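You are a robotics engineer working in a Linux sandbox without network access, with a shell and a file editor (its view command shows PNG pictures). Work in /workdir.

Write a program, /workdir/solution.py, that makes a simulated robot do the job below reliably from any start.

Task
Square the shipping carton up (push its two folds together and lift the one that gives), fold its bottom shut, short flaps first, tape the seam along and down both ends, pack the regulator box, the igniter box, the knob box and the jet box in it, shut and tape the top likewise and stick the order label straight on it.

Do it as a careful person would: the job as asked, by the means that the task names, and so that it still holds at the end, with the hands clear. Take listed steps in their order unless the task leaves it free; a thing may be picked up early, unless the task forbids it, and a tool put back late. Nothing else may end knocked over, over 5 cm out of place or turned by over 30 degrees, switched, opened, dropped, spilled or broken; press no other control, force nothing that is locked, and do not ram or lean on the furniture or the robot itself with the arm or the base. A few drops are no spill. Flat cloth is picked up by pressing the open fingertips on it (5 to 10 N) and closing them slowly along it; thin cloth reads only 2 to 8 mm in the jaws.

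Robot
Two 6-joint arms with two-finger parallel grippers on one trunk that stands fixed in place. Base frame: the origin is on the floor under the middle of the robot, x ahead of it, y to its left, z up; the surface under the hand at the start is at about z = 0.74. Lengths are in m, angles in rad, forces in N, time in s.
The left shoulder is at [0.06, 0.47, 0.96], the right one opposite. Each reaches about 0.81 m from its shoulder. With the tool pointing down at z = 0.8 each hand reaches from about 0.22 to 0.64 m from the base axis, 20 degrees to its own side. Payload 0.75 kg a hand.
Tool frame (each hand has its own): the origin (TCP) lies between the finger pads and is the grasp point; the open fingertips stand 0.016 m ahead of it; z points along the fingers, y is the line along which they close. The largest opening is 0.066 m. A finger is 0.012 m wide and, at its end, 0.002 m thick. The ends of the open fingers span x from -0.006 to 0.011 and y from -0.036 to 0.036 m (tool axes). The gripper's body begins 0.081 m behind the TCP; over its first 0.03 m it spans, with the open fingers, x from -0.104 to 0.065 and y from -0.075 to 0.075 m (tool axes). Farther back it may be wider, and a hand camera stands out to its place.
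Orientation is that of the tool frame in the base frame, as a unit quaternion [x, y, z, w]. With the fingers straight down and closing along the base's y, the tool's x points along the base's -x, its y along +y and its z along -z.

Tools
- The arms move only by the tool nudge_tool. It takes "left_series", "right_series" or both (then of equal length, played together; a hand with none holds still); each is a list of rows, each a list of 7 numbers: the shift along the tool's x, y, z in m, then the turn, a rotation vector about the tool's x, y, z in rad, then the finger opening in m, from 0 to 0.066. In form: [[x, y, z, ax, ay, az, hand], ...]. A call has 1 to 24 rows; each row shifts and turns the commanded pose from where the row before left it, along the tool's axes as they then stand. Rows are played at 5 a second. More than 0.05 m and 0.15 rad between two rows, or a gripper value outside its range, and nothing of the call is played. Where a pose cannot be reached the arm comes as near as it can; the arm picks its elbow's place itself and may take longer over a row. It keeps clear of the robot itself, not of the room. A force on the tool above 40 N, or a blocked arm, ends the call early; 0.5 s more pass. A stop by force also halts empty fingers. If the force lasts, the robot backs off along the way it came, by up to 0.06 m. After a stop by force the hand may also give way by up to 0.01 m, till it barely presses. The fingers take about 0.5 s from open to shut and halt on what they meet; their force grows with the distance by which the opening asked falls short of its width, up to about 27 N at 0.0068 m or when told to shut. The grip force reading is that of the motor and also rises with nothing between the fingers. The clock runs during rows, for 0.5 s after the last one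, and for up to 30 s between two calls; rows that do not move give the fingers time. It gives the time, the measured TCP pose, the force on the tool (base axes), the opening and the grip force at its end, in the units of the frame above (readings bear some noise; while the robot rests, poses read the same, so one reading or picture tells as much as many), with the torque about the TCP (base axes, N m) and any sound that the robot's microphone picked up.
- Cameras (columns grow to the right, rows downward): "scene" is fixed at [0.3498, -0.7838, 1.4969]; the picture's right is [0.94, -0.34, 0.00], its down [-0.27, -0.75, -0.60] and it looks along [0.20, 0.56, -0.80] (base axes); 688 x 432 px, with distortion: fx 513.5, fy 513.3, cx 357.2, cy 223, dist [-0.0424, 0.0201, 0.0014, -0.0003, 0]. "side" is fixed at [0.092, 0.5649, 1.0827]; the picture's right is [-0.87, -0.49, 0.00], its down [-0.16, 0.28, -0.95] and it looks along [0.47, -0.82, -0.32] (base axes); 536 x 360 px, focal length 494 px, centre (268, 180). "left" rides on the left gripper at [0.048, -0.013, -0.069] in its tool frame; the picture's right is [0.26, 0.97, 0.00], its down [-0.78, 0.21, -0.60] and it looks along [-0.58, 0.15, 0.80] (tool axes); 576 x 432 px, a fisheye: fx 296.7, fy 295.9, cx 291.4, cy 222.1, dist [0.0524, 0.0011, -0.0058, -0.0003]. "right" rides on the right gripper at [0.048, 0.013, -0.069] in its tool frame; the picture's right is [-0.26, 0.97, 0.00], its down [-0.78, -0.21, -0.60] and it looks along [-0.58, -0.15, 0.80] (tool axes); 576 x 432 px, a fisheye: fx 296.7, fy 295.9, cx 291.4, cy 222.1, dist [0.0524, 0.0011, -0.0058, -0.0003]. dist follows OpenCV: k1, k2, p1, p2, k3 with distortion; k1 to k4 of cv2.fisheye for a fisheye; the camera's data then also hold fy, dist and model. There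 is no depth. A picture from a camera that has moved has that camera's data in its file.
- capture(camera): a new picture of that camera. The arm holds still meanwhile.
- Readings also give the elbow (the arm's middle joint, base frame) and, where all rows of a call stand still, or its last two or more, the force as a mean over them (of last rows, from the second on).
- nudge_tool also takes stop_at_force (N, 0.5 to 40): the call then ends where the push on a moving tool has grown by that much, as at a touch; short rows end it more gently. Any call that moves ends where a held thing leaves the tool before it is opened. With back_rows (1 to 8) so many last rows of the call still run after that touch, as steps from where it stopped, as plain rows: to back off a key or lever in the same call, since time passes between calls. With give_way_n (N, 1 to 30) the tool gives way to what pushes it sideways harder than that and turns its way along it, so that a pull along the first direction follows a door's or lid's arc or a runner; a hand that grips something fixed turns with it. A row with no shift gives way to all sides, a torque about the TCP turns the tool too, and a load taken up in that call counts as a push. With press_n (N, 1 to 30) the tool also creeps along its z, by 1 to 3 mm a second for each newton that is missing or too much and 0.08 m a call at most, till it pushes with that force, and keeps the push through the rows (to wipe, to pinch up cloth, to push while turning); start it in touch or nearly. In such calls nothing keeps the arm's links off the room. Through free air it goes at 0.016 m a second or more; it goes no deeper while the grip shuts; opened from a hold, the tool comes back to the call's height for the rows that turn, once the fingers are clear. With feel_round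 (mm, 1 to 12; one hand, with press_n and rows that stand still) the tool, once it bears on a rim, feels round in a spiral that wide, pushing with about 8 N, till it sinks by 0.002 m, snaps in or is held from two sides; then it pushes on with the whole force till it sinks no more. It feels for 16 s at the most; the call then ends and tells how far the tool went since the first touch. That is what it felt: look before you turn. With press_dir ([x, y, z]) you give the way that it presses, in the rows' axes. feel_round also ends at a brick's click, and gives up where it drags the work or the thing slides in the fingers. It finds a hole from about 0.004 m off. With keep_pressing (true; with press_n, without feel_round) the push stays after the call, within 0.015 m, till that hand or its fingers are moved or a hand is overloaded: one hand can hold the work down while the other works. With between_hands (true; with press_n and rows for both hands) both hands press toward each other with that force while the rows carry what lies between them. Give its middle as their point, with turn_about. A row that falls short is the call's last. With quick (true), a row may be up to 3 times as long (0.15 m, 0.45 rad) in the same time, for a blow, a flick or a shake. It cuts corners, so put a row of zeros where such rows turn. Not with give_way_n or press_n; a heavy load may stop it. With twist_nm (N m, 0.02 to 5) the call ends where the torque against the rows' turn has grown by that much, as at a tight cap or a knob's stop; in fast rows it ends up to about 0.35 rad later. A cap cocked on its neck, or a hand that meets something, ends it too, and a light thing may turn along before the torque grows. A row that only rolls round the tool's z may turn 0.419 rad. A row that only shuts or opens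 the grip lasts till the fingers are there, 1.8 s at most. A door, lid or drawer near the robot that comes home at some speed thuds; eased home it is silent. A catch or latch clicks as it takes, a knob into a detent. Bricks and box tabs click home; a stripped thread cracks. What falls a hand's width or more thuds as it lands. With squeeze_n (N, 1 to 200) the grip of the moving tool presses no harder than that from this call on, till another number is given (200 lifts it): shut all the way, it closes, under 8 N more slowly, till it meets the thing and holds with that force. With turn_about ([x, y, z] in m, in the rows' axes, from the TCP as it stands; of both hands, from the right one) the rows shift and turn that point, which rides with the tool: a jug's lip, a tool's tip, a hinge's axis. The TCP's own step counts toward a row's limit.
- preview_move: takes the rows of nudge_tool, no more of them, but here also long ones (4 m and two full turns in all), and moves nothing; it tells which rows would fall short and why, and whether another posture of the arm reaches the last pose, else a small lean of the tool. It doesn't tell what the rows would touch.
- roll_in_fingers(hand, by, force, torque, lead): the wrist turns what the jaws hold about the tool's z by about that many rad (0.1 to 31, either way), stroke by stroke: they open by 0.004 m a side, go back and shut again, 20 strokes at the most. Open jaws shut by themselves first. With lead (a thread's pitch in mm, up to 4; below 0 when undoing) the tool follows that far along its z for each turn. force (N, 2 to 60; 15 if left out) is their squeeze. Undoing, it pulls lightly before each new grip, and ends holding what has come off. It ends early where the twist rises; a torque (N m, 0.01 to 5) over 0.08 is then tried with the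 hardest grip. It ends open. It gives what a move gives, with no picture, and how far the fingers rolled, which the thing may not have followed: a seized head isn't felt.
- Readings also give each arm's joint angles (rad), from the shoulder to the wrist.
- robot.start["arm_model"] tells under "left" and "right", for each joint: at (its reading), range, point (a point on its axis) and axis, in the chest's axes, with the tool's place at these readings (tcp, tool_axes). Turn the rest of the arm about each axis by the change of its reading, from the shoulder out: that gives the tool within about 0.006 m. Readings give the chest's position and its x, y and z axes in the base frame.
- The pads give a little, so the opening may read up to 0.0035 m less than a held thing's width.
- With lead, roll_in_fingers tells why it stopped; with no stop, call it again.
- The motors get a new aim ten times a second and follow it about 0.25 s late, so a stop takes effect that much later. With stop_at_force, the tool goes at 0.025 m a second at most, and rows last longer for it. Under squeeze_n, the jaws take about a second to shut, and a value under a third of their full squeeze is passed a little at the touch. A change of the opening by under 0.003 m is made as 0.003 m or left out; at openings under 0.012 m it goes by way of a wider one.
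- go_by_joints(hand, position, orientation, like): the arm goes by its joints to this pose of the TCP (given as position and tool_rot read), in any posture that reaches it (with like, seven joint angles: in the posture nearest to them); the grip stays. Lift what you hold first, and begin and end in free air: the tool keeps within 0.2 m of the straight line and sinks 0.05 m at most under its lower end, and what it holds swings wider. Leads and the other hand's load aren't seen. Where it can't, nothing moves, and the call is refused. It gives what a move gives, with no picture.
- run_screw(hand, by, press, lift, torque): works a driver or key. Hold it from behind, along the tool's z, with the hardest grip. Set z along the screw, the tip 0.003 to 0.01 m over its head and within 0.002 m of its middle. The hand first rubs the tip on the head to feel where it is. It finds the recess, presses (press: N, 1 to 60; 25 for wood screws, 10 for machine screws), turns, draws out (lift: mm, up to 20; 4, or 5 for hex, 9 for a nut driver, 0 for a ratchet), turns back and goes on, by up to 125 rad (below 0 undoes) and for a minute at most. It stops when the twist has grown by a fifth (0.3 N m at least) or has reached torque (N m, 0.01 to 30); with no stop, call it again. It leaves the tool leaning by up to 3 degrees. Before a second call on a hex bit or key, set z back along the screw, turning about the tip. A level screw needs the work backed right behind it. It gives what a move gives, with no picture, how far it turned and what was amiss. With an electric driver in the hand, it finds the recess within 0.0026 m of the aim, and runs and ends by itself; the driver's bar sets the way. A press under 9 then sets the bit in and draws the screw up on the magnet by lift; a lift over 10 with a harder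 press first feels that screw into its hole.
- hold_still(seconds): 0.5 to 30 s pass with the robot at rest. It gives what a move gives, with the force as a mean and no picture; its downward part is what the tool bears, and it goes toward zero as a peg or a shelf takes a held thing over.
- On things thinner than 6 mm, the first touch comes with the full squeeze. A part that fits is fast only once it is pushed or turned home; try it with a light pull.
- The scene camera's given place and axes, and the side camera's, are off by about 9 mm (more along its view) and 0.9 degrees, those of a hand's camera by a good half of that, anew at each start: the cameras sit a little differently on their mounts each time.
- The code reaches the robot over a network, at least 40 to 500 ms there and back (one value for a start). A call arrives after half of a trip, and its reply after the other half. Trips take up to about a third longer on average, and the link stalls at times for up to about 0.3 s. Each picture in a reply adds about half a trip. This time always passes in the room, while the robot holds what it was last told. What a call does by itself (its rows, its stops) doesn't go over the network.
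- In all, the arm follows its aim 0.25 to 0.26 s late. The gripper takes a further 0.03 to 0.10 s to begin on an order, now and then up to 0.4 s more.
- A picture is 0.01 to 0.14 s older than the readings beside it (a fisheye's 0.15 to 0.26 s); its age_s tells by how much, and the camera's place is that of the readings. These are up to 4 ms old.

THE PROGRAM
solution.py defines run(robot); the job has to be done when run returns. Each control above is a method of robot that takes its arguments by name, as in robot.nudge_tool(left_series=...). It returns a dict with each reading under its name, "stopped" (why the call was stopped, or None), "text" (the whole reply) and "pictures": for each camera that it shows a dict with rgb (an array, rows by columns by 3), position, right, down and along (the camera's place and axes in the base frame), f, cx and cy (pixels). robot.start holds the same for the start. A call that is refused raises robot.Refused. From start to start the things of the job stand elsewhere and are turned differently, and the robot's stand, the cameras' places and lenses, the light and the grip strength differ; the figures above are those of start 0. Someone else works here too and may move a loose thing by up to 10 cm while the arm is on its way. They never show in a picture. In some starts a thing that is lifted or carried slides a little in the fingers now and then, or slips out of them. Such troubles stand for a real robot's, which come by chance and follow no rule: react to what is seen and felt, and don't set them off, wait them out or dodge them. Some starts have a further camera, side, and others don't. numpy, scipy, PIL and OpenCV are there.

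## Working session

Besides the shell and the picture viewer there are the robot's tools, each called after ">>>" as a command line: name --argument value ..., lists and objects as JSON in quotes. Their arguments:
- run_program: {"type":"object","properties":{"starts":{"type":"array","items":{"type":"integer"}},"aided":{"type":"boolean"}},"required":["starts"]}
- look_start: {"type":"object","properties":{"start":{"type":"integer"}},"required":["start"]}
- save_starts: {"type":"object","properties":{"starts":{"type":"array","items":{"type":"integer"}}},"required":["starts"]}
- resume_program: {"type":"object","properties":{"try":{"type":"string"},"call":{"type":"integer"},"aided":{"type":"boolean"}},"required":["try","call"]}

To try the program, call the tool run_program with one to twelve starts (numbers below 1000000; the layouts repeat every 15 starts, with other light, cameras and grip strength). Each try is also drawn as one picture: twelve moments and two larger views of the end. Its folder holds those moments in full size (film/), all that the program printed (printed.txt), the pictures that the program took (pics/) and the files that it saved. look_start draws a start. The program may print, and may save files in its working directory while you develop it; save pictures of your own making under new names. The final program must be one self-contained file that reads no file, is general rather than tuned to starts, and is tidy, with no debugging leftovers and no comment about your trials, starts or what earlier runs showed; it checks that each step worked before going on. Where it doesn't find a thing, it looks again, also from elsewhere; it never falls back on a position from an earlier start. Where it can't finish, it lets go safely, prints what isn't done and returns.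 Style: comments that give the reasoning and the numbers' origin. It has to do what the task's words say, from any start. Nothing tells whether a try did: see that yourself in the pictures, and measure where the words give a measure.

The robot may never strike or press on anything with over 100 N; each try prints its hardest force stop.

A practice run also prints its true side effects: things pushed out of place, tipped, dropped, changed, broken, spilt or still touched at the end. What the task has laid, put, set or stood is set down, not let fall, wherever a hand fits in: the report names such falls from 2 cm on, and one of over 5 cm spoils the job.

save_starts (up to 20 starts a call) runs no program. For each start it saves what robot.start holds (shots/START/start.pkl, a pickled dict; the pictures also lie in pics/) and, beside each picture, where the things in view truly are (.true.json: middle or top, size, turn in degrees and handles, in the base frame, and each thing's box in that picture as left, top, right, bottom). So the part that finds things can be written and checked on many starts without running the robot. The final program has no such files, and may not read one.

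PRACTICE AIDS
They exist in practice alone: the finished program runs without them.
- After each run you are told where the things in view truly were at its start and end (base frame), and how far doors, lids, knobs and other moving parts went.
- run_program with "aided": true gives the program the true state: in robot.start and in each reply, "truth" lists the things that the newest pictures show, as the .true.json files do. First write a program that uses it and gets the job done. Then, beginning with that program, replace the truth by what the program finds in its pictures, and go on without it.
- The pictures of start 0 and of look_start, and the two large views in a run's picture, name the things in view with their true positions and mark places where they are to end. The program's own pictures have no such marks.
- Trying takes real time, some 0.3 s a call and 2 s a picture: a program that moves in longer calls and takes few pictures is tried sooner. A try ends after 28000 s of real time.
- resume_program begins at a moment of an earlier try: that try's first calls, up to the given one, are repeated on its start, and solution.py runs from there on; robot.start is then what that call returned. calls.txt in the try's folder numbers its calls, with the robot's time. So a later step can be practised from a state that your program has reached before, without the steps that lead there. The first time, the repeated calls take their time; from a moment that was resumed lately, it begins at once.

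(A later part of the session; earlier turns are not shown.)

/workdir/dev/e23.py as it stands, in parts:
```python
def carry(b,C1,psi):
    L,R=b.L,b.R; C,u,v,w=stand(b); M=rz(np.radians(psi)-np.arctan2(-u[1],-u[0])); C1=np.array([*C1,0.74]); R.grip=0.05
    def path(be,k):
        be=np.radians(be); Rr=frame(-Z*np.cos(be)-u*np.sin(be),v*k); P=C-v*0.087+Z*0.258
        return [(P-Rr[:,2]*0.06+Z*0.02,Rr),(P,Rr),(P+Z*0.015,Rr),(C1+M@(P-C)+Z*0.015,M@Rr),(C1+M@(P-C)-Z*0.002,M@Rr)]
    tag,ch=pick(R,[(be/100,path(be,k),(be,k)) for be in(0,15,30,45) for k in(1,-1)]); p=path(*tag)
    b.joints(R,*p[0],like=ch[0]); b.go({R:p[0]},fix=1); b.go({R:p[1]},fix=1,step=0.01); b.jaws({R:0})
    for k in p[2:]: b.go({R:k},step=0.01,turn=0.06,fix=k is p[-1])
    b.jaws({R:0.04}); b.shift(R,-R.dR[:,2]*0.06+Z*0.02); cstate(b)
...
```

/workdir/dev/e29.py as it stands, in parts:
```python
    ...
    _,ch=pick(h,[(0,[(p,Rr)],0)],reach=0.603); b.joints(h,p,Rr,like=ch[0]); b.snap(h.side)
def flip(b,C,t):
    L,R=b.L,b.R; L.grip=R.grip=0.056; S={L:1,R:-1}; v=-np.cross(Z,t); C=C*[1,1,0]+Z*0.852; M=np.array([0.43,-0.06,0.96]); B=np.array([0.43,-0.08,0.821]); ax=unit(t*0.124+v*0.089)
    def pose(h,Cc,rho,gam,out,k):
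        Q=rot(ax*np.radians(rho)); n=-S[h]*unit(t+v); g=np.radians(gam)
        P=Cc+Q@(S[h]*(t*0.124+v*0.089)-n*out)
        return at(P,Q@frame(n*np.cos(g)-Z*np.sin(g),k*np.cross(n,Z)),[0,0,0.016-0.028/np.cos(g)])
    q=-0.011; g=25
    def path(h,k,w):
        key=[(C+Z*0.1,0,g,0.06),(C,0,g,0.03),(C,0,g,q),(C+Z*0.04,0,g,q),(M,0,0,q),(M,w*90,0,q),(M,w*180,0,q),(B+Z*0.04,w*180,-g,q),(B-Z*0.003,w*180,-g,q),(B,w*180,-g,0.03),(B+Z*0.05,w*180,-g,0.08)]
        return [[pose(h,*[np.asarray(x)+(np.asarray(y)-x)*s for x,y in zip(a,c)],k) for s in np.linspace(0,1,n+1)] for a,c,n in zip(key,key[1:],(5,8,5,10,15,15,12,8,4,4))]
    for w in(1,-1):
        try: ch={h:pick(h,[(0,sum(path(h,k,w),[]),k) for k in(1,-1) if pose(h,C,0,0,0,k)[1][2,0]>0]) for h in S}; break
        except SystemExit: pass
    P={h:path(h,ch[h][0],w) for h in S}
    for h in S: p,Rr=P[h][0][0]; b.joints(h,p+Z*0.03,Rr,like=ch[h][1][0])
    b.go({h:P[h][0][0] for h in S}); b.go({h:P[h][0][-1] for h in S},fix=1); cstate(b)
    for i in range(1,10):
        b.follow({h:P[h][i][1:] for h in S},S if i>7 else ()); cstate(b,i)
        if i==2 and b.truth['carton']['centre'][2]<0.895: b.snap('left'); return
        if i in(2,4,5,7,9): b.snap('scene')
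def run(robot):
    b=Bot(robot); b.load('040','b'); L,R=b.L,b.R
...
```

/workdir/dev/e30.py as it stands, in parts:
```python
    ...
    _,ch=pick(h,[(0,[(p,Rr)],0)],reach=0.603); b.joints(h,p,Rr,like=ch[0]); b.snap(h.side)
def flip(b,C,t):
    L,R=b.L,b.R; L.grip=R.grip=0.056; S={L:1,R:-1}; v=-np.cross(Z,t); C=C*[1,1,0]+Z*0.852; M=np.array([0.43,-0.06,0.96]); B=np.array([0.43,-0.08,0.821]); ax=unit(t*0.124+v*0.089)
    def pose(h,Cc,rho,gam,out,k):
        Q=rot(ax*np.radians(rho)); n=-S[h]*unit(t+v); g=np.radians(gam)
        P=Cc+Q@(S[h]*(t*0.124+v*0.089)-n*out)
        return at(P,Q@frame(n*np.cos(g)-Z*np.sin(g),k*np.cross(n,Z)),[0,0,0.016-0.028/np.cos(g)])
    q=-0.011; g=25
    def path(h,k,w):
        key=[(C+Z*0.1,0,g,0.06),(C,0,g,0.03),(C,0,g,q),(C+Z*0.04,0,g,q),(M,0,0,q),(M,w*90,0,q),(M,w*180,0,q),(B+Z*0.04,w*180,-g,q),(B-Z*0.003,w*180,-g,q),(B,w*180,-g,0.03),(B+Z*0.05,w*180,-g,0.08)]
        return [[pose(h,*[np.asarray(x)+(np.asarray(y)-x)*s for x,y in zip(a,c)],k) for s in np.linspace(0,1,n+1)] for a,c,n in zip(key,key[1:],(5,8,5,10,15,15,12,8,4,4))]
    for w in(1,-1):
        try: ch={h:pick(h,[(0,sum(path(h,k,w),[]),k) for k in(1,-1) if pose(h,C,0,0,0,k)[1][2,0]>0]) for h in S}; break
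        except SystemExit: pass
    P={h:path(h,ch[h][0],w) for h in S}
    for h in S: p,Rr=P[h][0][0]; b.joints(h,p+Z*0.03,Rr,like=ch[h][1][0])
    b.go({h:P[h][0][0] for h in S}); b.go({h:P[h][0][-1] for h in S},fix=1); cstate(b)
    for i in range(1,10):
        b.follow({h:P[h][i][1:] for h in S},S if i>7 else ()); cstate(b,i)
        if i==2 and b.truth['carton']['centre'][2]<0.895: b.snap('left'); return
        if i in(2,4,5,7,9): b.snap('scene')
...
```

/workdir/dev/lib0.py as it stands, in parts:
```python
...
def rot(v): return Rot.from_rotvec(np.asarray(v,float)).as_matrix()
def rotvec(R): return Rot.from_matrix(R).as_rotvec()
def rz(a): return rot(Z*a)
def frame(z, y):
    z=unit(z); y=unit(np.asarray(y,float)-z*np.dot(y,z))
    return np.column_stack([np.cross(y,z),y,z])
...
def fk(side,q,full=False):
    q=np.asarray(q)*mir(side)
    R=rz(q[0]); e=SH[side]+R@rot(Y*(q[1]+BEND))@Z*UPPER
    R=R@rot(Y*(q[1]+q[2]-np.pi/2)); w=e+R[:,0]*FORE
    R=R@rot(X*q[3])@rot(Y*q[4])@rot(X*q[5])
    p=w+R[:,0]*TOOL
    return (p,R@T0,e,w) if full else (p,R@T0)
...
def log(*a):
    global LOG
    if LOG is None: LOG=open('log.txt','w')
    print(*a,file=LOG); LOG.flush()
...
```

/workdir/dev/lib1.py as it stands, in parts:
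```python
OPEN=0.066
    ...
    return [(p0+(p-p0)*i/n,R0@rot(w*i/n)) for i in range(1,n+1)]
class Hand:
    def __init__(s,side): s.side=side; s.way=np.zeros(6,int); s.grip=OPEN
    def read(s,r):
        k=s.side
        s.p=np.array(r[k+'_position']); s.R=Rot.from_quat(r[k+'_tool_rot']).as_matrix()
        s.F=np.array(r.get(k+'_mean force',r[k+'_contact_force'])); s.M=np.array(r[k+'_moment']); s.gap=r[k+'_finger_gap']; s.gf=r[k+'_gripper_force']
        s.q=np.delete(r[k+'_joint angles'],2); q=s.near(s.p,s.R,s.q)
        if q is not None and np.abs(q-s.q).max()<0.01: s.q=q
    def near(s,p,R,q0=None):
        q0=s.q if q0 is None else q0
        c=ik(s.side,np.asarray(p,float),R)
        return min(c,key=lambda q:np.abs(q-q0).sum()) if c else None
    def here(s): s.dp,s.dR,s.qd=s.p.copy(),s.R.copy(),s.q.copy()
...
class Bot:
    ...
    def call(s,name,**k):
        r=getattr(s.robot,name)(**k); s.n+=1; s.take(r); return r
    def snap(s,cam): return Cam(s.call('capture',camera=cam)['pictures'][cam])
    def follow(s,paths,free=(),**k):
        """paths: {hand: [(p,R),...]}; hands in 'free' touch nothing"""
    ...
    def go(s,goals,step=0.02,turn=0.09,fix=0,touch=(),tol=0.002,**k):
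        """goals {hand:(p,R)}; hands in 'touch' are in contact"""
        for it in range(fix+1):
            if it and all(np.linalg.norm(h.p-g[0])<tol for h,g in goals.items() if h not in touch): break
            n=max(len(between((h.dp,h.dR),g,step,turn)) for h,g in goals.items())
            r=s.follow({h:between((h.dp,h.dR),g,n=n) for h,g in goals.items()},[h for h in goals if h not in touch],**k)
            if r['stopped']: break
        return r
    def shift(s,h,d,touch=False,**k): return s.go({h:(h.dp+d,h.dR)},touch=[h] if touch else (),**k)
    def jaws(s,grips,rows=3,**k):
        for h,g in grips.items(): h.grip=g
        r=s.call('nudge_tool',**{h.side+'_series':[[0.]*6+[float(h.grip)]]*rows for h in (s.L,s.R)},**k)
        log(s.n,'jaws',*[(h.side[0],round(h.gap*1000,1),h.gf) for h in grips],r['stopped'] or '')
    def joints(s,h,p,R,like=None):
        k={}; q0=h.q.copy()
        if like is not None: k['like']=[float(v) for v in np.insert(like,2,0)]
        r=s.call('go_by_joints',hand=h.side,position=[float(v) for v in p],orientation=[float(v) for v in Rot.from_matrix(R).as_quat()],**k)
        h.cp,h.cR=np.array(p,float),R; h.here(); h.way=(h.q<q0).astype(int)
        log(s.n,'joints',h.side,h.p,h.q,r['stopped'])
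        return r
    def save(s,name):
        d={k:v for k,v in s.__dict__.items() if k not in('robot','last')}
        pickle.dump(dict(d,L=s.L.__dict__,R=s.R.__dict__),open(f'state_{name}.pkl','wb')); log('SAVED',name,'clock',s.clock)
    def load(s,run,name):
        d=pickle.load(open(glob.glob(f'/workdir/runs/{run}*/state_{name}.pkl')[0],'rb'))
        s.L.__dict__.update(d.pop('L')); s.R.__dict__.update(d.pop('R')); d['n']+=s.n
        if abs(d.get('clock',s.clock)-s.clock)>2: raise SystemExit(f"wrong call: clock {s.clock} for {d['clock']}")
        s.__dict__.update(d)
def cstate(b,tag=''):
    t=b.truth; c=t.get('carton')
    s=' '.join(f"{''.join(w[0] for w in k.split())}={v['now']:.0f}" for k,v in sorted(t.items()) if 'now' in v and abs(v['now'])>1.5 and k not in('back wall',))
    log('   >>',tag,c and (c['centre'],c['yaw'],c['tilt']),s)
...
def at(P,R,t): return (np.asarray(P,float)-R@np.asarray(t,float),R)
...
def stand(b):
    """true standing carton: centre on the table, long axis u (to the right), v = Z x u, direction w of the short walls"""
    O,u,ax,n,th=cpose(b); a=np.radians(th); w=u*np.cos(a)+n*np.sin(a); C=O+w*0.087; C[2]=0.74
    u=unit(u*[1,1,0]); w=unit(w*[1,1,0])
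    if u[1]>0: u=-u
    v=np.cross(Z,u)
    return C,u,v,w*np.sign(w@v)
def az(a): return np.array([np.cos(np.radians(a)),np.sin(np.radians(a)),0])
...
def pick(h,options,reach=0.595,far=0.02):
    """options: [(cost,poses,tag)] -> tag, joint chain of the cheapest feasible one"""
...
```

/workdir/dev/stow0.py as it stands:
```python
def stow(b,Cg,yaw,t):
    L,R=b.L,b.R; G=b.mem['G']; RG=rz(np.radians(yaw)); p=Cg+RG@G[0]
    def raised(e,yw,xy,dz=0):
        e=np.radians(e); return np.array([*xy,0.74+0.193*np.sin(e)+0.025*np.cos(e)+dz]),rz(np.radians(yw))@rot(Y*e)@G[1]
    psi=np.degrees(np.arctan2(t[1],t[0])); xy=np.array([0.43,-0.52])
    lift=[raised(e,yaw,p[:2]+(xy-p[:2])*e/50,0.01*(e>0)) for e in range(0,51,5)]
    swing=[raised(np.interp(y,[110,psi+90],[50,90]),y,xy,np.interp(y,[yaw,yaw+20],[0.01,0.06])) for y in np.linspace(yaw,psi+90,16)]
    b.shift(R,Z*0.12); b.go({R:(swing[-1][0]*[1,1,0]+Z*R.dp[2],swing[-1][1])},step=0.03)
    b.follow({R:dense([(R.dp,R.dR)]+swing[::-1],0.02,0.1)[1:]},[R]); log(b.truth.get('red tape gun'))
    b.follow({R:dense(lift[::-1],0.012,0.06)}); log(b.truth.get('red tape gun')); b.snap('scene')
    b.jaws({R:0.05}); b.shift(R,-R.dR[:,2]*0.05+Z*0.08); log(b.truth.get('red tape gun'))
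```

```bash
cd /workdir/dev; python3 - <<'E'
s=open('e23.py').read(); s=s[:s.index('def run')]
s=s.replace("def carry(b,C1,psi):","def carry(b,C1,psi,lift=0.015):").replace("(P+Z*0.015,Rr),(C1+M@(P-C)+Z*0.015,M@Rr),(C1+M@(P-C)-Z*0.002,M@Rr)","(P+Z*lift,Rr),(C1+M@(P-C)+Z*lift,M@Rr),(C1+M@(P-C)-Z*0.002,M@Rr)").replace("P=C-v*0.087+Z*0.258","P=C-v*0.087+Z*(b.truth['carton']['centre'][2]-0.74+0.112)")
t=open('e30.py').read(); s+=t[:t.index('def flip')]
s+=open('stow0.py').read()
s+='''
def shorts(b,zh):
    L,R=b.L,b.R; C,u,v,w=stand(b); g=L.grip=R.grip=0.04; S={L:-1,R:1}; sg={}
    def pose(h,f,r=0.066,tau=30,out=0.002,e=0.0,k=None):
        s=S[h]; f=np.radians(f); t=np.radians(tau); k=k or sg[h]
        P=C*[1,1,0]+Z*zh+u*s*0.117+v*s*e+r*(Z*np.cos(f)-s*u*np.sin(f))+out*(s*u*np.cos(f)+Z*np.sin(f))
        return at(P,frame(-u*s*np.sin(t)-Z*np.cos(t),u*s*k),[0,k*g/2,0.016])
    for h in(L,R):
        sg[h],ch=pick(h,[(0,[pose(h,f,k=k) for f in range(0,131,10)],k) for k in(1,-1) if pose(h,0,k=k)[1][:,0]@v<0]); p,Rr=pose(h,0,out=0.012)
        b.joints(h,p+Z*0.08,Rr,like=ch[0])
    b.go({h:pose(h,0,out=0.012) for h in S},fix=1); cstate(b)
    for f0,f1 in((-8,50),(50,120),(120,60)):
        b.follow({h:[pose(h,f,r=np.interp(f,[90,120],[0.066,0.04]),tau=np.interp(f,[80,125],[30,15])) for f in np.linspace(f0,f1,int(abs(f1-f0)/4)+2)] for h in S}); cstate(b,f1)
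    b.go({h:(h.dp+Z*0.03,h.dR) for h in(L,R)}); C,u,v,w=stand(b)
    def pose(h,g,d,tau=5,out=0.008,e=0.015):
        s=S[h]; t=np.radians(tau); k=sg[h]
        P=C*[1,1,0]+Z*(zh-d)+u*s*(0.124+out)-v*e
        return at(P,frame(-u*s*np.sin(t)-Z*np.cos(t),u*s*k),[0,k*g/2,0.016])
    def to(g,d,**k):
        L.grip=R.grip=g; b.go({h:pose(h,g,d) for h in S},**k); cstate(b,(g,d,L.gap,R.gap))
    to(0.064,-0.04,fix=1); to(0.064,0.035,touch=[L,R],step=0.006)
    for g in(0.045,0.03,0.02,0.014): to(g,0.035,touch=[L,R],step=0.002)
    b.snap('left'); to(0.064,0.035,touch=[L,R],step=0.004); to(0.064,-0.05,step=0.01); b.go({h:(h.dp+Z*0.06,h.dR) for h in(L,R)})
def move_box(b,name,P1,a1,tilts=(0,10,-10,20,-20,30,-30),over=0.98,side=0,via=None):
    """P1: centre of the box's underside; a1: direction of its long side"""
    L=b.L; T=b.truth[name+' box'] if name+' box' in b.truth else b.mem[name]; sz=np.array(T['size']); P0=np.array(T['centre'])-Z*sz[2]/2; a0=az(T['yaw']+90*(sz[1]>sz[0])); w=min(sz[:2]); opts=[]
    dz=sz[2]-0.005
    def path(k0,k1,be):
        out=[]
        for P,a in((P0,a0*k0),(P1,a1*k1)):
            Rr=frame(-Z*np.cos(np.radians(be))+a*np.sin(np.radians(be)),np.cross(Z,a)); out.append((P+Z*dz,Rr))
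        (p0,R0),(p1,R1)=out; up=lambda p,z:p*[1,1,0]+Z*max(z,p[2]+0.05); q1=p1 if via is None else p1+via
        return [(up(p0,0.85),R0),(p0,R0),(up(p0,over),R0),(up(q1,over),R1),(q1+Z*0.012,R1),(p1+Z*0.008,R1),(p1-Z*0.001,R1),(up(q1,over),R1)]
    for k0 in(1,-1):
        for k1 in(1,-1):
            for be in tilts:
                p=path(k0,k1,be)
                if side and p[-1][1][:,0]@a1*side<0: continue
                opts.append((abs(be)/100+0.05*np.linalg.norm(rotvec(p[0][1].T@p[-1][1])),p,(k0,k1,be)))
    tag,ch=pick(L,opts); p=path(*tag); L.grip=OPEN
    b.joints(L,p[0][0]+Z*0.08,p[0][1],like=ch[0]); b.go({L:p[0]},fix=1); b.go({L:p[1]},step=0.01,fix=1); b.jaws({L:0})
    b.go({L:p[2]}); b.go({L:p[3]},fix=1); b.go({L:p[4]},step=0.012); cstate(b); b.go({L:p[5]},step=0.008); b.go({L:p[6]},step=0.004,touch=[L]); b.jaws({L:min(OPEN,w+0.014)}); b.go({L:p[7]}); cstate(b)
    log('   box',name,b.truth.get(name+' box',{}).get('centre'),'aim',P1+Z*sz[2]/2)
    b.mem[name]=dict(T,centre=P1+Z*sz[2]/2,yaw=np.degrees(np.arctan2(a1[1],a1[0]))-90*(sz[1]>sz[0]))
'''
open('steps0.py','w').write(s)
E
cat > e31.py <<'E'
def run(robot):
    b=Bot(robot); b.load('047','c'); L,R=b.L,b.R
    b.go({L:(L.dp+Z*0.12+Y*0.05,L.dR),R:(R.dp+Z*0.14,R.dR)}); b.snap('scene')
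    for k in('regulator','igniter','knob','jet'): b.mem[k]=b.truth.get(k+' box'); log(b.mem[k])
    move_box(b,'regulator',np.array([0.37,0.2,0.74]),X,over=0.85); move_box(b,'knob',np.array([0.35,0.3,0.74]),X,over=0.85)
    carry(b,(0.39,-0.01),90); b.shift(R,Z*0.05-Y*0.15); b.save('a'); C,u,v,w=stand(b); C=C*[1,1,0]
    move_box(b,'knob',C+v*0.053+Z*0.746,v,tilts=(20,-20),side=1,via=-v*0.02)
    move_box(b,'jet',C+v*0.05+Z*0.784,v,tilts=(20,-20),side=1,via=-v*0.01); C,u,v,w=stand(b); C=C*[1,1,0]
    move_box(b,'regulator',C-v*0.03+Z*0.746,v,tilts=(8,-8),side=-1)
    move_box(b,'igniter',C-v*0.028+Z*0.784,v,tilts=(8,-8),side=-1); b.snap('left'); b.snap('scene'); b.save('b')
E
./mk lib0.py cam0.py lib1.py gun0.py steps0.py e31.py
```

```text
(no output)
```

```bash
cd /workdir/dev; sed -i 's/tilts=(20,-20)/tilts=(-20,-25)/; s/tilts=(8,-8)/tilts=(-8,-3,0)/' e31.py; ./mk lib0.py cam0.py lib1.py gun0.py steps0.py e31.py
```

```text
(no output)
```

>>> resume_program --try "047_start8" --call 192 --aided true

```text
start 8: the program crashed; ended at 463 s after 41 calls; force stops 0; side effects: none; picture: runs/049_start8/film.png
truly, at the start (base frame, m): shipping carton middle [0.439, -0.166, 0.742], turned -84.0 degrees; regulator box middle [0.401, 0.112, 0.759], turned -75.0 degrees; shipping carton inside top [0.395, -0.171, 0.828], turned -84.0 degrees; igniter box middle [0.501, 0.209, 0.755], turned 177.0 degrees; knob box middle [0.501, 0.091, 0.759], turned -97.0 degrees; jet box middle [0.434, 0.291, 0.753], turned -87.0 degrees; order label middle [0.668, 0.168, 0.815], turned -108.0 degrees; shipping carton left wall middle [0.436, -0.132, 0.749], turned to 2.0 degrees (shut 90.0, open 0.0); shipping carton left bottom flap middle [0.346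, -0.14, 0.749], turned to 0.0 degrees (shut 90.0, open 0.0); shipping carton front bottom flap middle [0.346, -0.176, 0.742], turned to 0.0 degrees (shut 90.0, open 0.0); shipping carton left top flap middle [0.525, -0.123, 0.749], turned to 0.0 degrees (shut 90.0, open 0.0); shipping carton back wall middle [0.456, -0.336, 0.752], turned to 178.0 degrees (shut 90.0, open 0.0); shipping carton front top flap middle [0.532, -0.157, 0.742], turned to 0.0 degrees (shut 90.0, open 0.0); shipping carton back bottom flap middle [0.363, -0.345, 0.752], turned to 0.0 degrees (shut 90.0, open 0.0); shipping carton right wall middle [0.459, -0.371, 0.745], turned to 2.0 degrees (shut 90.0, open 0.0); shipping carton right bottom flap middle [0.37, -0.379, 0.745], turned to -0.0 degrees (shut 90.0, open 0.0)
truly, at the end (base frame, m): shipping carton middle [0.317, -0.155, 0.876], turned -46.0 degrees; regulator box middle [0.37, 0.198, 0.759], turned -91.0 degrees; shipping carton inside top [0.38, -0.095, 0.921], turned -46.0 degrees; igniter box middle [0.501, 0.209, 0.755], turned 177.0 degrees; knob box middle [0.351, 0.299, 0.759], turned -180.0 degrees; jet box middle [0.434, 0.291, 0.753], turned -87.0 degrees; order label middle [0.668, 0.168, 0.815], turned -108.0 degrees; shipping carton front bottom flap middle [0.348, -0.125, 0.927], turned to 90.1 degrees (shut 90.0, open 0.0); brass thumb nut middle [0.354, 0.493, 0.761], turned -90.0 degrees; brass thumb nut middle [0.41, 0.493, 0.761], turned -90.0 degrees; parts board middle [0.449, 0.469, 0.753], turned -90.0 degrees; shipping carton left bottom flap middle [0.326, -0.042, 0.923], turned to 90.0 degrees (shut 90.0, open 0.0); shipping carton right bottom flap middle [0.437, -0.153, 0.923], turned to 90.0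 degrees (shut 90.0, open 0.0); shipping carton back bottom flap middle [0.416, -0.07, 0.927], turned to 90.1 degrees (shut 90.0, open 0.0); rack post middle [0.539, 0.443, 0.806], turned -90.0 degrees; brass thumb nut middle [0.466, 0.493, 0.761], turned -90.0 degrees
truly, parts that move: shipping carton left wall turns from 90 (shut) to 0 (open) degrees: 2 at the start, 2 to 87.7 on the way, 87.7 at the end; shipping carton left bottom flap turns from 90 (shut) to 0 (open) degrees: 0 at the start, 0 to 90 on the way, 90 at the end; shipping carton front bottom flap turns from 90 (shut) to 0 (open) degrees: 0 at the start, 0 to 90.3 on the way, 90.1 at the end; shipping carton left top flap turns from 90 (shut) to 0 (open) degrees: 0 at the start, 0 to 1.1 on the way, 1 at the end; shipping carton back wall turns from 90 (shut) to 0 (open) degrees: 178 at the start, 92.3 to 178 on the way, 92.3 at the end; shipping carton front top flap turns from 90 (shut) to 0 (open) degrees: 0 at the start, 0 to 0.9 on the way, 0.9 at the end; shipping carton back bottom flap turns from 90 (shut) to 0 (open) degrees: 0 at the start, 0 to 90.3 on the way, 90.1 at the end; shipping carton right wall turns from 90 (shut) to 0 (open) degrees: 2 at the start, 2 to 87.7 on the way, 87.7 at the end
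Traceback (most recent call last):
  File "solution.py", line 400, in run
    carry(b,(0.39,-0.01),90); b.shift(R,Z*0.05-Y*0.15); b.save('a'); C,u,v,w=stand(b); C=C*[1,1,0]
                                                                             ~~~~~^^^
  File "solution.py", line 244, in stand
    O,u,ax,n,th=cpose(b); a=np.radians(th); w=u*np.cos(a)+n*np.sin(a); C=O+w*0.087; C[2]=0.74
                ~~~~~^^^
  File "solution.py", line 241, in cpose
    u=unit(u-v*(u@v)); return np.array(t['carton']['centre']),u,v,np.cross(u,v),wall(b)
                ~^~
ValueError: matmul: Input operand 1 does not have enough dimensions (has 0, gufunc core with signature (n?,k),(k,m?)->(n?,m?) requires 1)
```

```bash
cd /workdir; dev/lg '.' 130 | sed 's/[a-z]bf=9.//g; s/[a-z]bf=8.//g' | grep -v 'miss \[-\?[0-3] -\?[0-3] -\?[0-3]\]'; dev/pm 3 0.8
```

```text
166 l [0.376 0.155 0.955] miss [9 -24 -30] [18 2 0] F [0 -2 -4] g 55.9
166 r [0.503 -0.304 0.99] miss [11 -15 -14] [-17 -2 -2] F [0 0 -3] g 55.5
{'name': 'regulator box', 'centre': [0.376, 0.172, 0.759], 'size': [0.055, 0.09, 0.038], 'yaw': -78.0, 'tilt': 0, 'foot_top_z': [0
{'name': 'igniter box', 'centre': [0.501, 0.209, 0.755], 'size': [0.045, 0.085, 0.03], 'yaw': 177.0, 'tilt': 0, 'foot_top_z': [0.7
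{'name': 'knob box', 'centre': [0.501, 0.091, 0.759], 'size': [0.052, 0.052, 0.038], 'yaw': -97.0, 'tilt': 0, 'foot_top_z': [0.74,
{'name': 'jet box', 'centre': [0.434, 0.291, 0.753], 'size': [0.04, 0.05, 0.026], 'yaw': -87.0, 'tilt': 0, 'foot_top_z': [0.74, 0.
pick left (1, 1, 0) [0.8 0.4 1.7 0 1 1] [0.7 0.4 1.8 0 1 0.7]
168 joints left [0.3735 0.1741 0.9246] [0.76 0.3211 1.595 -0.008 1.2375 0.971] None
169 l [0.372 0.175 0.841] miss [-4 3 -9] [1 1 0] F [1 0 3] g 65.7
172 jaws ('l', 54.7, 32.0)
 >> ([0.317, -0.155, 0.876], -46.0, 90)   lw=88  rw=88
178 jaws ('l', 65.7, 0.0)
 >> ([0.317, -0.155, 0.876], -46.0, 90)   lw=88  rw=88
 box regulator [0.37, 0.198, 0.759] aim [0.37 0.2 0.759]
pick left (-1, 1, 0) [0.7 1 0.7 0 1.5 2.2] [0.5 0.2 2.1 0 0.9 0.5]
180 joints left [0.5005 0.0891 0.927] [0.712 1.045 0.297 0.003 1.796 2.152] None
181 l [0.497 0.096 0.835] miss [-4 5 -15] [1 2 0] F [-6 5 0] g 65.7
182 l [0.502 0.09 0.844] miss [1 -1 -6] [0 0 0] F [0 1 -2] g 65.7
185 jaws ('l', 50.5, 31.6)
 >> ([0.317, -0.155, 0.876], -46.0, 90)   rw=88
192 jaws ('l', 65.7, 0.1)
 >> ([0.317, -0.155, 0.876], -46.0, 90)   rw=88
 box knob [0.351, 0.299, 0.759] aim [0.35 0.3 0.759]
pick right (0, 1) [0.9 0.2 1.3 0 1.6 1.7] [1.1 0.6 0.9 0 1.6 2.7]
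194 joints right [0.32 -0.1598 1.0628] [0.8761 0.1641 1.3524 -0.006 1.638 1.6814] None
195 r [0.318 -0.158 1.064] miss [-1 0 -4] [0 0 0] F [0 0 -1] g 49.8
197 r [0.32 -0.158 0.983] miss [0 0 -5] [0 0 0] F [0 1 3] g 49.8
199 jaws ('r', 0.0, 23.3)
203 r [0.302 -0.01 0.982] miss [-1 0 -4] [0 0 0] F [6 10 2] g 0.0
204 jaws ('r', 39.9, 0.1)
205 r [0.3 -0.008 1.065] miss [-2 2 4] [0 0 1] F [-5 -8 -3] g 39.9
 >> ([0.317, -0.155, 0.876], -46.0, 90)    lw=88
SAVED a 049_start8 call 233
(1650, 345)
```

```bash
cd /workdir/dev; python3 - <<'E'
s=open('lib1.py').read()
a=s.index("    def joints(s,h,p,R,like=None):"); c=s.index("    def save(s,name):")
s=s[:a]+'''    def room(s,side,q):
        p,R=fk(side,q); P=p+HULL@R.T; d=P[:,2]-0.80
        c=s.mem.get('obst')
        if c is not None:
            C,t,top=c; e=np.abs(np.c_[(P-C)@t,(P-C)@np.cross(Z,t)])-[0.125,0.09]; e=np.c_[e,P[:,2]-top]
            d=np.minimum(d,np.linalg.norm(np.maximum(e,0),axis=1)+np.minimum(e.max(1),0))
        return min(d.min(),(0.72+0.4*(P[:,2]-0.9)-P[:,0]).min(),np.maximum(P[:,0]-0.16,P[:,2]-0.86).min())
    def route(s,h,q1):
        q0=h.qd; S=np.linspace(0,1,21); best=None
        need=np.minimum(0.03,np.minimum(s.room(h.side,q0)-0.003+0.2*S,s.room(h.side,q1)-0.003+0.2*(1-S)))
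        for up in np.arange(0,0.8,0.1):
            f=lambda x:q0+(q1-q0)*x-np.array([0,up,0,0,0,0])*np.sin(np.pi*x)
            m=min(s.room(h.side,f(x))-n for x,n in zip(S,need))
            if not best or m>best[0]: best=(m,up,[fk(h.side,f(x)) for x in np.linspace(0,1,201)])
            if m>=0: break
        ps=best[2]; cost=np.cumsum([0]+[max(np.linalg.norm(c[0]-a[0])/0.04,np.linalg.norm(rotvec(a[1].T@c[1]))/0.13) for a,c in zip(ps,ps[1:])])
        n=int(np.ceil(cost[-1]))+1; log('route',h.side,'up',best[1],round(best[0],3),n)
        return [ps[min(200,i)] for i in np.searchsorted(cost,np.linspace(0,cost[-1],n+1)[1:-1])]+[ps[-1]]
    def joints(s,h,p,R,like=None):
        q=h.near(p,R,like)
        if q[4]*h.q[4]<0:
            log('BRANCH'); k=h.q.copy(); k[:3]=np.array([0.2,-0.2,1.4]); s.follow({h:s.route(h,k)},[h]); k[3:]=q[3:]; pk,Rk=fk(h.side,k)
            s.call('go_by_joints',hand=h.side,position=[float(v) for v in pk],orientation=[float(v) for v in Rot.from_matrix(Rk).as_quat()],like=[float(v) for v in np.insert(k,2,0)]); h.cp,h.cR=pk,Rk; h.here()
        return s.follow({h:s.route(h,q)},[h])
'''+s[c:]
s=s.replace("class Hand:","HULL=np.array([[0,y,0.016] for y in(-0.036,0.036)]+[[x,y,-0.081] for x in(-0.104,-0.02,0.065) for y in(-0.075,0,0.075)]+[[0.09,0,-0.06],[0.09,0,-0.11],[-0.104,0,-0.14],[0.045,0,-0.2],[-0.045,0,-0.2],[0,0.045,-0.2],[0,-0.045,-0.2]])\nclass Hand:")
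s=s.replace("    if u[1]>0: u=-u\n","    if u[1]>0: u=-u\n    b.mem['obst']=(C,u,O[2]+0.137)\n")
open('lib1.py','w').write(s)
s=open('e29.py').read(); s=s[s.index('def flip'):s.index('def run')]
s=s.replace("def flip(b,C,t):","def flip(b,C,t,B,yaw):").replace("B=np.array([0.43,-0.08,0.821])","B=np.array([*B,0.823])").replace("def pose(h,Cc,rho,gam,out,k):","def pose(h,Cc,rho,gam,out,yw,k):").replace("Q=rot(ax*np.radians(rho))","Q=rz(np.radians(yw))@rot(ax*np.radians(rho))").replace("+Z*0.852","+Z*0.848")
a=s.index("        key=["); c=s.index("        return [[pose")
s=s[:a]+"        key=[(C+Z*0.1,0,g,0.06,0),(C,0,g,0.03,0),(C,0,g,q,0),(C+Z*0.04,0,g,q,0),(M,0,0,q,0),(M,w*90,0,q,0),(M,w*180,0,q,0),(B+Z*0.04,w*180,-g,q,yaw),(B-Z*0.003,w*180,-g,q,yaw),(B,w*180,-g,0.03,yaw),(B+Z*0.09,w*180,-g,0.07,yaw)]\n"+s[c:]
s=s.replace("pose(h,C,0,0,0,k)","pose(h,C,0,0,0,0,k)").replace("for w in(1,-1):","for w in(-1,1):").replace("        if i in(2,4,5,7,9): b.snap('scene')\n","")
open('steps0.py','a').write(s)
E
cat > e31.py <<'E'
def run(robot):
    b=Bot(robot); b.load('048','a'); L,R=b.L,b.R; C,u,v,w=stand(b); t=-u
    for k in('regulator','igniter','knob','jet'): b.mem[k]=b.truth.get(k+' box')
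    b.go({L:(L.dp+[-0.08,0.15,0.05],L.dR)})
    stow(b,np.array([0.61,-0.595,0.769]),18,t)
    move_box(b,'regulator',np.array([0.37,0.21,0.74]),X,over=0.85); move_box(b,'knob',np.array([0.35,0.3,0.74]),X,over=0.85)
    C,u,v,w=stand(b); flip(b,C,-u,(0.395,-0.02),24); C,u,v,w=stand(b); log(C,u); b.shift(R,Z*0.05-Y*0.1); b.snap('scene'); b.save('a'); C=C*[1,1,0]
    move_box(b,'knob',C+v*0.053+Z*0.746,v,tilts=(-20,-25),side=1,via=-v*0.02)
    move_box(b,'jet',C+v*0.05+Z*0.784,v,tilts=(-20,-25),side=1,via=-v*0.01); C,u,v,w=stand(b); C=C*[1,1,0]
    move_box(b,'regulator',C-v*0.03+Z*0.746,v,tilts=(-8,-3,0),side=-1)
    move_box(b,'igniter',C-v*0.028+Z*0.784,v,tilts=(-8,-3,0),side=-1); b.snap('left'); b.snap('scene'); b.save('b')
E
./mk lib0.py cam0.py lib1.py gun0.py steps0.py e31.py
```

```text
(no output)
```

>>> resume_program --try "048_start8" --call 159 --aided true

```text
start 8: the program crashed; ended at 375 s after 21 calls; force stops 0; side effects: none; picture: runs/050_start8/film.png
truly, at the start (base frame, m): shipping carton middle [0.439, -0.166, 0.742], turned -84.0 degrees; regulator box middle [0.401, 0.112, 0.759], turned -75.0 degrees; shipping carton inside top [0.395, -0.171, 0.828], turned -84.0 degrees; igniter box middle [0.501, 0.209, 0.755], turned 177.0 degrees; knob box middle [0.501, 0.091, 0.759], turned -97.0 degrees; jet box middle [0.434, 0.291, 0.753], turned -87.0 degrees; order label middle [0.668, 0.168, 0.815], turned -108.0 degrees; shipping carton left wall middle [0.436, -0.132, 0.749], turned to 2.0 degrees (shut 90.0, open 0.0); shipping carton left bottom flap middle [0.346, -0.14, 0.749], turned to 0.0 degrees (shut 90.0, open 0.0); shipping carton front bottom flap middle [0.346, -0.176, 0.742], turned to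 0.0 degrees (shut 90.0, open 0.0); shipping carton left top flap middle [0.525, -0.123, 0.749], turned to 0.0 degrees (shut 90.0, open 0.0); shipping carton back wall middle [0.456, -0.336, 0.752], turned to 178.0 degrees (shut 90.0, open 0.0); shipping carton front top flap middle [0.532, -0.157, 0.742], turned to 0.0 degrees (shut 90.0, open 0.0); shipping carton back bottom flap middle [0.363, -0.345, 0.752], turned to 0.0 degrees (shut 90.0, open 0.0); shipping carton right wall middle [0.459, -0.371, 0.745], turned to 2.0 degrees (shut 90.0, open 0.0); shipping carton right bottom flap middle [0.37, -0.379, 0.745], turned to -0.0 degrees (shut 90.0, open 0.0)
truly, at the end (base frame, m): shipping carton middle [0.379, -0.152, 0.876], turned -40.0 degrees; regulator box middle [0.371, 0.208, 0.759], turned -90.0 degrees; shipping carton inside top [0.435, -0.086, 0.921], turned -40.0 degrees; igniter box middle [0.501, 0.209, 0.755], turned 177.0 degrees; knob box middle [0.501, 0.091, 0.759], turned -97.0 degrees; jet box middle [0.434, 0.291, 0.753], turned -87.0 degrees; order label middle [0.668, 0.168, 0.815], turned -108.0 degrees; red tape gun middle [0.612, -0.592, 0.769], turned 20.0 degrees; shipping carton left wall middle [0.345, -0.009, 0.876], turned to 87.7 degrees (shut 90.0, open 0.0); shipping carton left top flap middle [0.345, -0.01, 0.787], turned to 1.0 degrees (shut 90.0, open 0.0); shipping carton left bottom flap middle [0.376, -0.038, 0.923], turned to 90.0 degrees (shut 90.0, open 0.0); shipping carton back wall middle [0.496, -0.024, 0.876], turned to 92.3 degrees (shut 90.0, open 0.0); shipping carton back top flap middle [0.496, -0.024, 0.783], turned to 0.3 degrees (shut 90.0, open 0.0); shipping carton back bottom flap middle [0.468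, -0.057, 0.927], turned to 90.3 degrees (shut 90.0, open 0.0); parts board middle [0.449, 0.469, 0.753], turned -90.0 degrees; rack post middle [0.539, 0.443, 0.806], turned -90.0 degrees
truly, parts that move: shipping carton left wall turns from 90 (shut) to 0 (open) degrees: 2 at the start, 2 to 87.7 on the way, 87.7 at the end; shipping carton left bottom flap turns from 90 (shut) to 0 (open) degrees: 0 at the start, 0 to 90 on the way, 90 at the end; shipping carton front bottom flap turns from 90 (shut) to 0 (open) degrees: 0 at the start, 0 to 90.3 on the way, 90.2 at the end; shipping carton left top flap turns from 90 (shut) to 0 (open) degrees: 0 at the start, 0 to 1 on the way, 1 at the end; shipping carton back wall turns from 90 (shut) to 0 (open) degrees: 178 at the start, 92.3 to 178 on the way, 92.3 at the end; shipping carton front top flap turns from 90 (shut) to 0 (open) degrees: 0 at the start, 0 to 0.4 on the way, 0.4 at the end; shipping carton back bottom flap turns from 90 (shut) to 0 (open) degrees: 0 at the start, 0 to 90.3 on the way, 90.3 at the end; shipping carton right wall turns from 90 (shut) to 0 (open) degrees: 2 at the start, 2 to 87.7 on the way, 87.7 at the end
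Traceback (most recent call last):
  File "solution.py", line 438, in run
    move_box(b,'regulator',np.array([0.37,0.21,0.74]),X,over=0.85); move_box(b,'knob',np.array([0.35,0.3,0.74]),X,over=0.85)
                                                                    ~~~~~~~~^^^^^^^^^^^^^^^^^^^^^^^^^^^^^^^^^^^^^^^^^^^^^^^^
  File "solution.py", line 410, in move_box
    b.joints(L,p[0][0]+Z*0.08,p[0][1],like=ch[0]); b.go({L:p[0]},fix=1); b.go({L:p[1]},step=0.01,fix=1); b.jaws({L:0})
    ~~~~~~~~^^^^^^^^^^^^^^^^^^^^^^^^^^^^^^^^^^^^^
  File "solution.py", line 211, in joints
    if q[4]*h.q[4]<0:
       ~^^^
TypeError: 'NoneType' object is not subscriptable
```

```bash
cd /workdir; dev/lg '^[^{]' 130 | sed 's/[a-z]bf=9.//g; s/[a-z]bf=8.//g' | grep -v 'miss \[-\?[0-9] -\?[0-9] -\?[0-9]\].*g [0-9.]*$'; dev/pm 3 0.8
```

```text
134 r [0.438 -0.524 1.166] miss [8 -4 -10] [2 1 0] F [-5 4 -7] g 22.0
140 jaws ('r', 49.8, 0.0)
pick left (-1, -1, 0) [0.8 0.6 1.5 0 1.1 -2.2] [0.7 0.3 1.8 0 1 -2.4]
route left up 0.30000000000000004 0.0 13
145 jaws ('l', 55.1, 32.1)
 >> ([0.379, -0.152, 0.876], -40.0, 90)  lw=88
151 jaws ('l', 66.1, 0.1)
 >> ([0.379, -0.152, 0.876], -40.0, 90)   lw=88
 box regulator [0.371, 0.208, 0.759] aim [0.37 0.21 0.759]
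pick left (1, -1, 0) [0.7 1 0.7 0 1.5 -1] [0.5 0.2 2.1 0 0.9 -2.6]
(1650, 345)
```

```bash
cd /workdir/dev; sed -i 's/b.joints(L,p\[0\]\[0\]+Z\*0.08,p\[0\]\[1\],like=ch\[0\])/b.joints(L,*p[0],like=ch[0])/; s/b.joints(h,p+Z\*0.03,Rr,like=ch\[h\]\[1\]\[0\])/b.joints(h,p,Rr,like=ch[h][1][0])/' steps0.py; ./mk lib0.py cam0.py lib1.py gun0.py steps0.py e31.py
```

```text
(no output)
```

>>> resume_program --try "048_start8" --call 159 --aided true

```text
start 8: the program crashed; ended at 400 s after 33 calls; force stops 1, the hardest at 48 N; side effects: none; picture: runs/051_start8/film.png
truly, at the start (base frame, m): shipping carton middle [0.439, -0.166, 0.742], turned -84.0 degrees; regulator box middle [0.401, 0.112, 0.759], turned -75.0 degrees; shipping carton inside top [0.395, -0.171, 0.828], turned -84.0 degrees; igniter box middle [0.501, 0.209, 0.755], turned 177.0 degrees; knob box middle [0.501, 0.091, 0.759], turned -97.0 degrees; jet box middle [0.434, 0.291, 0.753], turned -87.0 degrees; order label middle [0.668, 0.168, 0.815], turned -108.0 degrees; shipping carton left wall middle [0.436, -0.132, 0.749], turned to 2.0 degrees (shut 90.0, open 0.0); shipping carton left bottom flap middle [0.346, -0.14, 0.749], turned to 0.0 degrees (shut 90.0, open 0.0); shipping carton front bottom flap middle [0.346, -0.176, 0.742], turned to 0.0 degrees (shut 90.0, open 0.0); shipping carton left top flap middle [0.525, -0.123, 0.749], turned to 0.0 degrees (shut 90.0, open 0.0); shipping carton back wall middle [0.456, -0.336, 0.752], turned to 178.0 degrees (shut 90.0, open 0.0); shipping carton front top flap middle [0.532, -0.157, 0.742], turned to 0.0 degrees (shut 90.0, open 0.0); shipping carton back bottom flap middle [0.363, -0.345, 0.752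], turned to 0.0 degrees (shut 90.0, open 0.0); shipping carton right wall middle [0.459, -0.371, 0.745], turned to 2.0 degrees (shut 90.0, open 0.0); shipping carton right bottom flap middle [0.37, -0.379, 0.745], turned to -0.0 degrees (shut 90.0, open 0.0)
truly, at the end (base frame, m): shipping carton middle [0.379, -0.157, 0.876], turned -40.0 degrees; regulator box middle [0.372, 0.208, 0.759], turned -89.0 degrees; shipping carton inside top [0.435, -0.091, 0.921], turned -40.0 degrees; igniter box middle [0.501, 0.209, 0.755], turned 177.0 degrees; knob box middle [0.501, 0.091, 0.759], turned -97.0 degrees; jet box middle [0.434, 0.291, 0.753], turned -87.0 degrees; order label middle [0.668, 0.168, 0.815], turned -108.0 degrees; red tape gun middle [0.612, -0.593, 0.769], turned 20.0 degrees; brass thumb nut middle [0.354, 0.493, 0.761], turned -90.0 degrees; parts board middle [0.449, 0.469, 0.753], turned -90.0 degrees; rack post middle [0.539, 0.443, 0.806], turned -90.0 degrees; brass thumb nut middle [0.466, 0.493, 0.761], turned -90.0 degrees; rack post middle [0.539, 0.493, 0.806], turned -90.0 degrees; short burner tube middle [0.44, 0.564, 0.749], turned -89.0 degrees; shipping carton left wall middle [0.345, -0.014, 0.876], turned to 87.7 degrees (shut 90.0, open 0.0); shipping carton left top flap middle [0.346, -0.015, 0.787], turned to 1.0 degrees (shut 90.0, open 0.0)
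truly, parts that move: shipping carton left wall turns from 90 (shut) to 0 (open) degrees: 2 at the start, 2 to 87.7 on the way, 87.7 at the end; shipping carton left bottom flap turns from 90 (shut) to 0 (open) degrees: 0 at the start, 0 to 90 on the way, 90 at the end; shipping carton front bottom flap turns from 90 (shut) to 0 (open) degrees: 0 at the start, 0 to 90.2 on the way, 90.2 at the end; shipping carton left top flap turns from 90 (shut) to 0 (open) degrees: 0 at the start, 0 to 1 on the way, 1 at the end; shipping carton back wall turns from 90 (shut) to 0 (open) degrees: 178 at the start, 92.3 to 178 on the way, 92.3 at the end; shipping carton front top flap turns from 90 (shut) to 0 (open) degrees: 0 at the start, 0 to 0.2 on the way, 0.2 at the end; shipping carton back bottom flap turns from 90 (shut) to 0 (open) degrees: 0 at the start, 0 to 90.3 on the way, 90.3 at the end; shipping carton right wall turns from 90 (shut) to 0 (open) degrees: 2 at the start, 2 to 87.7 on the way, 87.7 at the end
Traceback (most recent call last):
  File "solution.py", line 439, in run
    C,u,v,w=stand(b); flip(b,C,-u,(0.395,-0.02),24); C,u,v,w=stand(b); log(C,u); b.shift(R,Z*0.05-Y*0.1); b.snap('scene'); b.save('a'); C=C*[1,1,0]
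            ~~~~~^^^
  File "solution.py", line 262, in stand
    O,u,ax,n,th=cpose(b); a=np.radians(th); w=u*np.cos(a)+n*np.sin(a); C=O+w*0.087; C[2]=0.74
                ~~~~~^^^
  File "solution.py", line 259, in cpose
    u=unit(u-v*(u@v)); return np.array(t['carton']['centre']),u,v,np.cross(u,v),wall(b)
                ~^~
ValueError: matmul: Input operand 0 does not have enough dimensions (has 0, gufunc core with signature (n?,k),(k,m?)->(n?,m?) requires 1)
```

```bash
cd /workdir; dev/lg '^[^{]' 130 | sed 's/[a-z]bf=9.//g; s/[a-z]bf=8.//g' | grep -v 'miss \[-\?[0-9] -\?[0-9] -\?[0-9]\].*g [0-9.]*$' | tail -n +10; dev/pm 3 0.8
```

```text
route left up 0.6000000000000001 0.003 20
155 l [0.509 0.073 0.825] miss [8 -18 52] [-5 -3 -2] F [-5 7 32] g 66.1
156 l [0.508 0.07 0.824] miss [7 -21 51] [-6 -3 -3] F [6 -4 5] g 66.1 stopped in row 3 (left hand): the force on the tool passed i
157 jaws ('l', 0.0, 24.6)
 >> ([0.379, -0.157, 0.876], -40.0, 90)
163 jaws ('l', 65.7, 0.1)
 >> ([0.379, -0.157, 0.876], -40.0, 90) lw=88
 box knob [0.501, 0.091, 0.759] aim [0.35 0.3 0.759]
(1650, 345)
```

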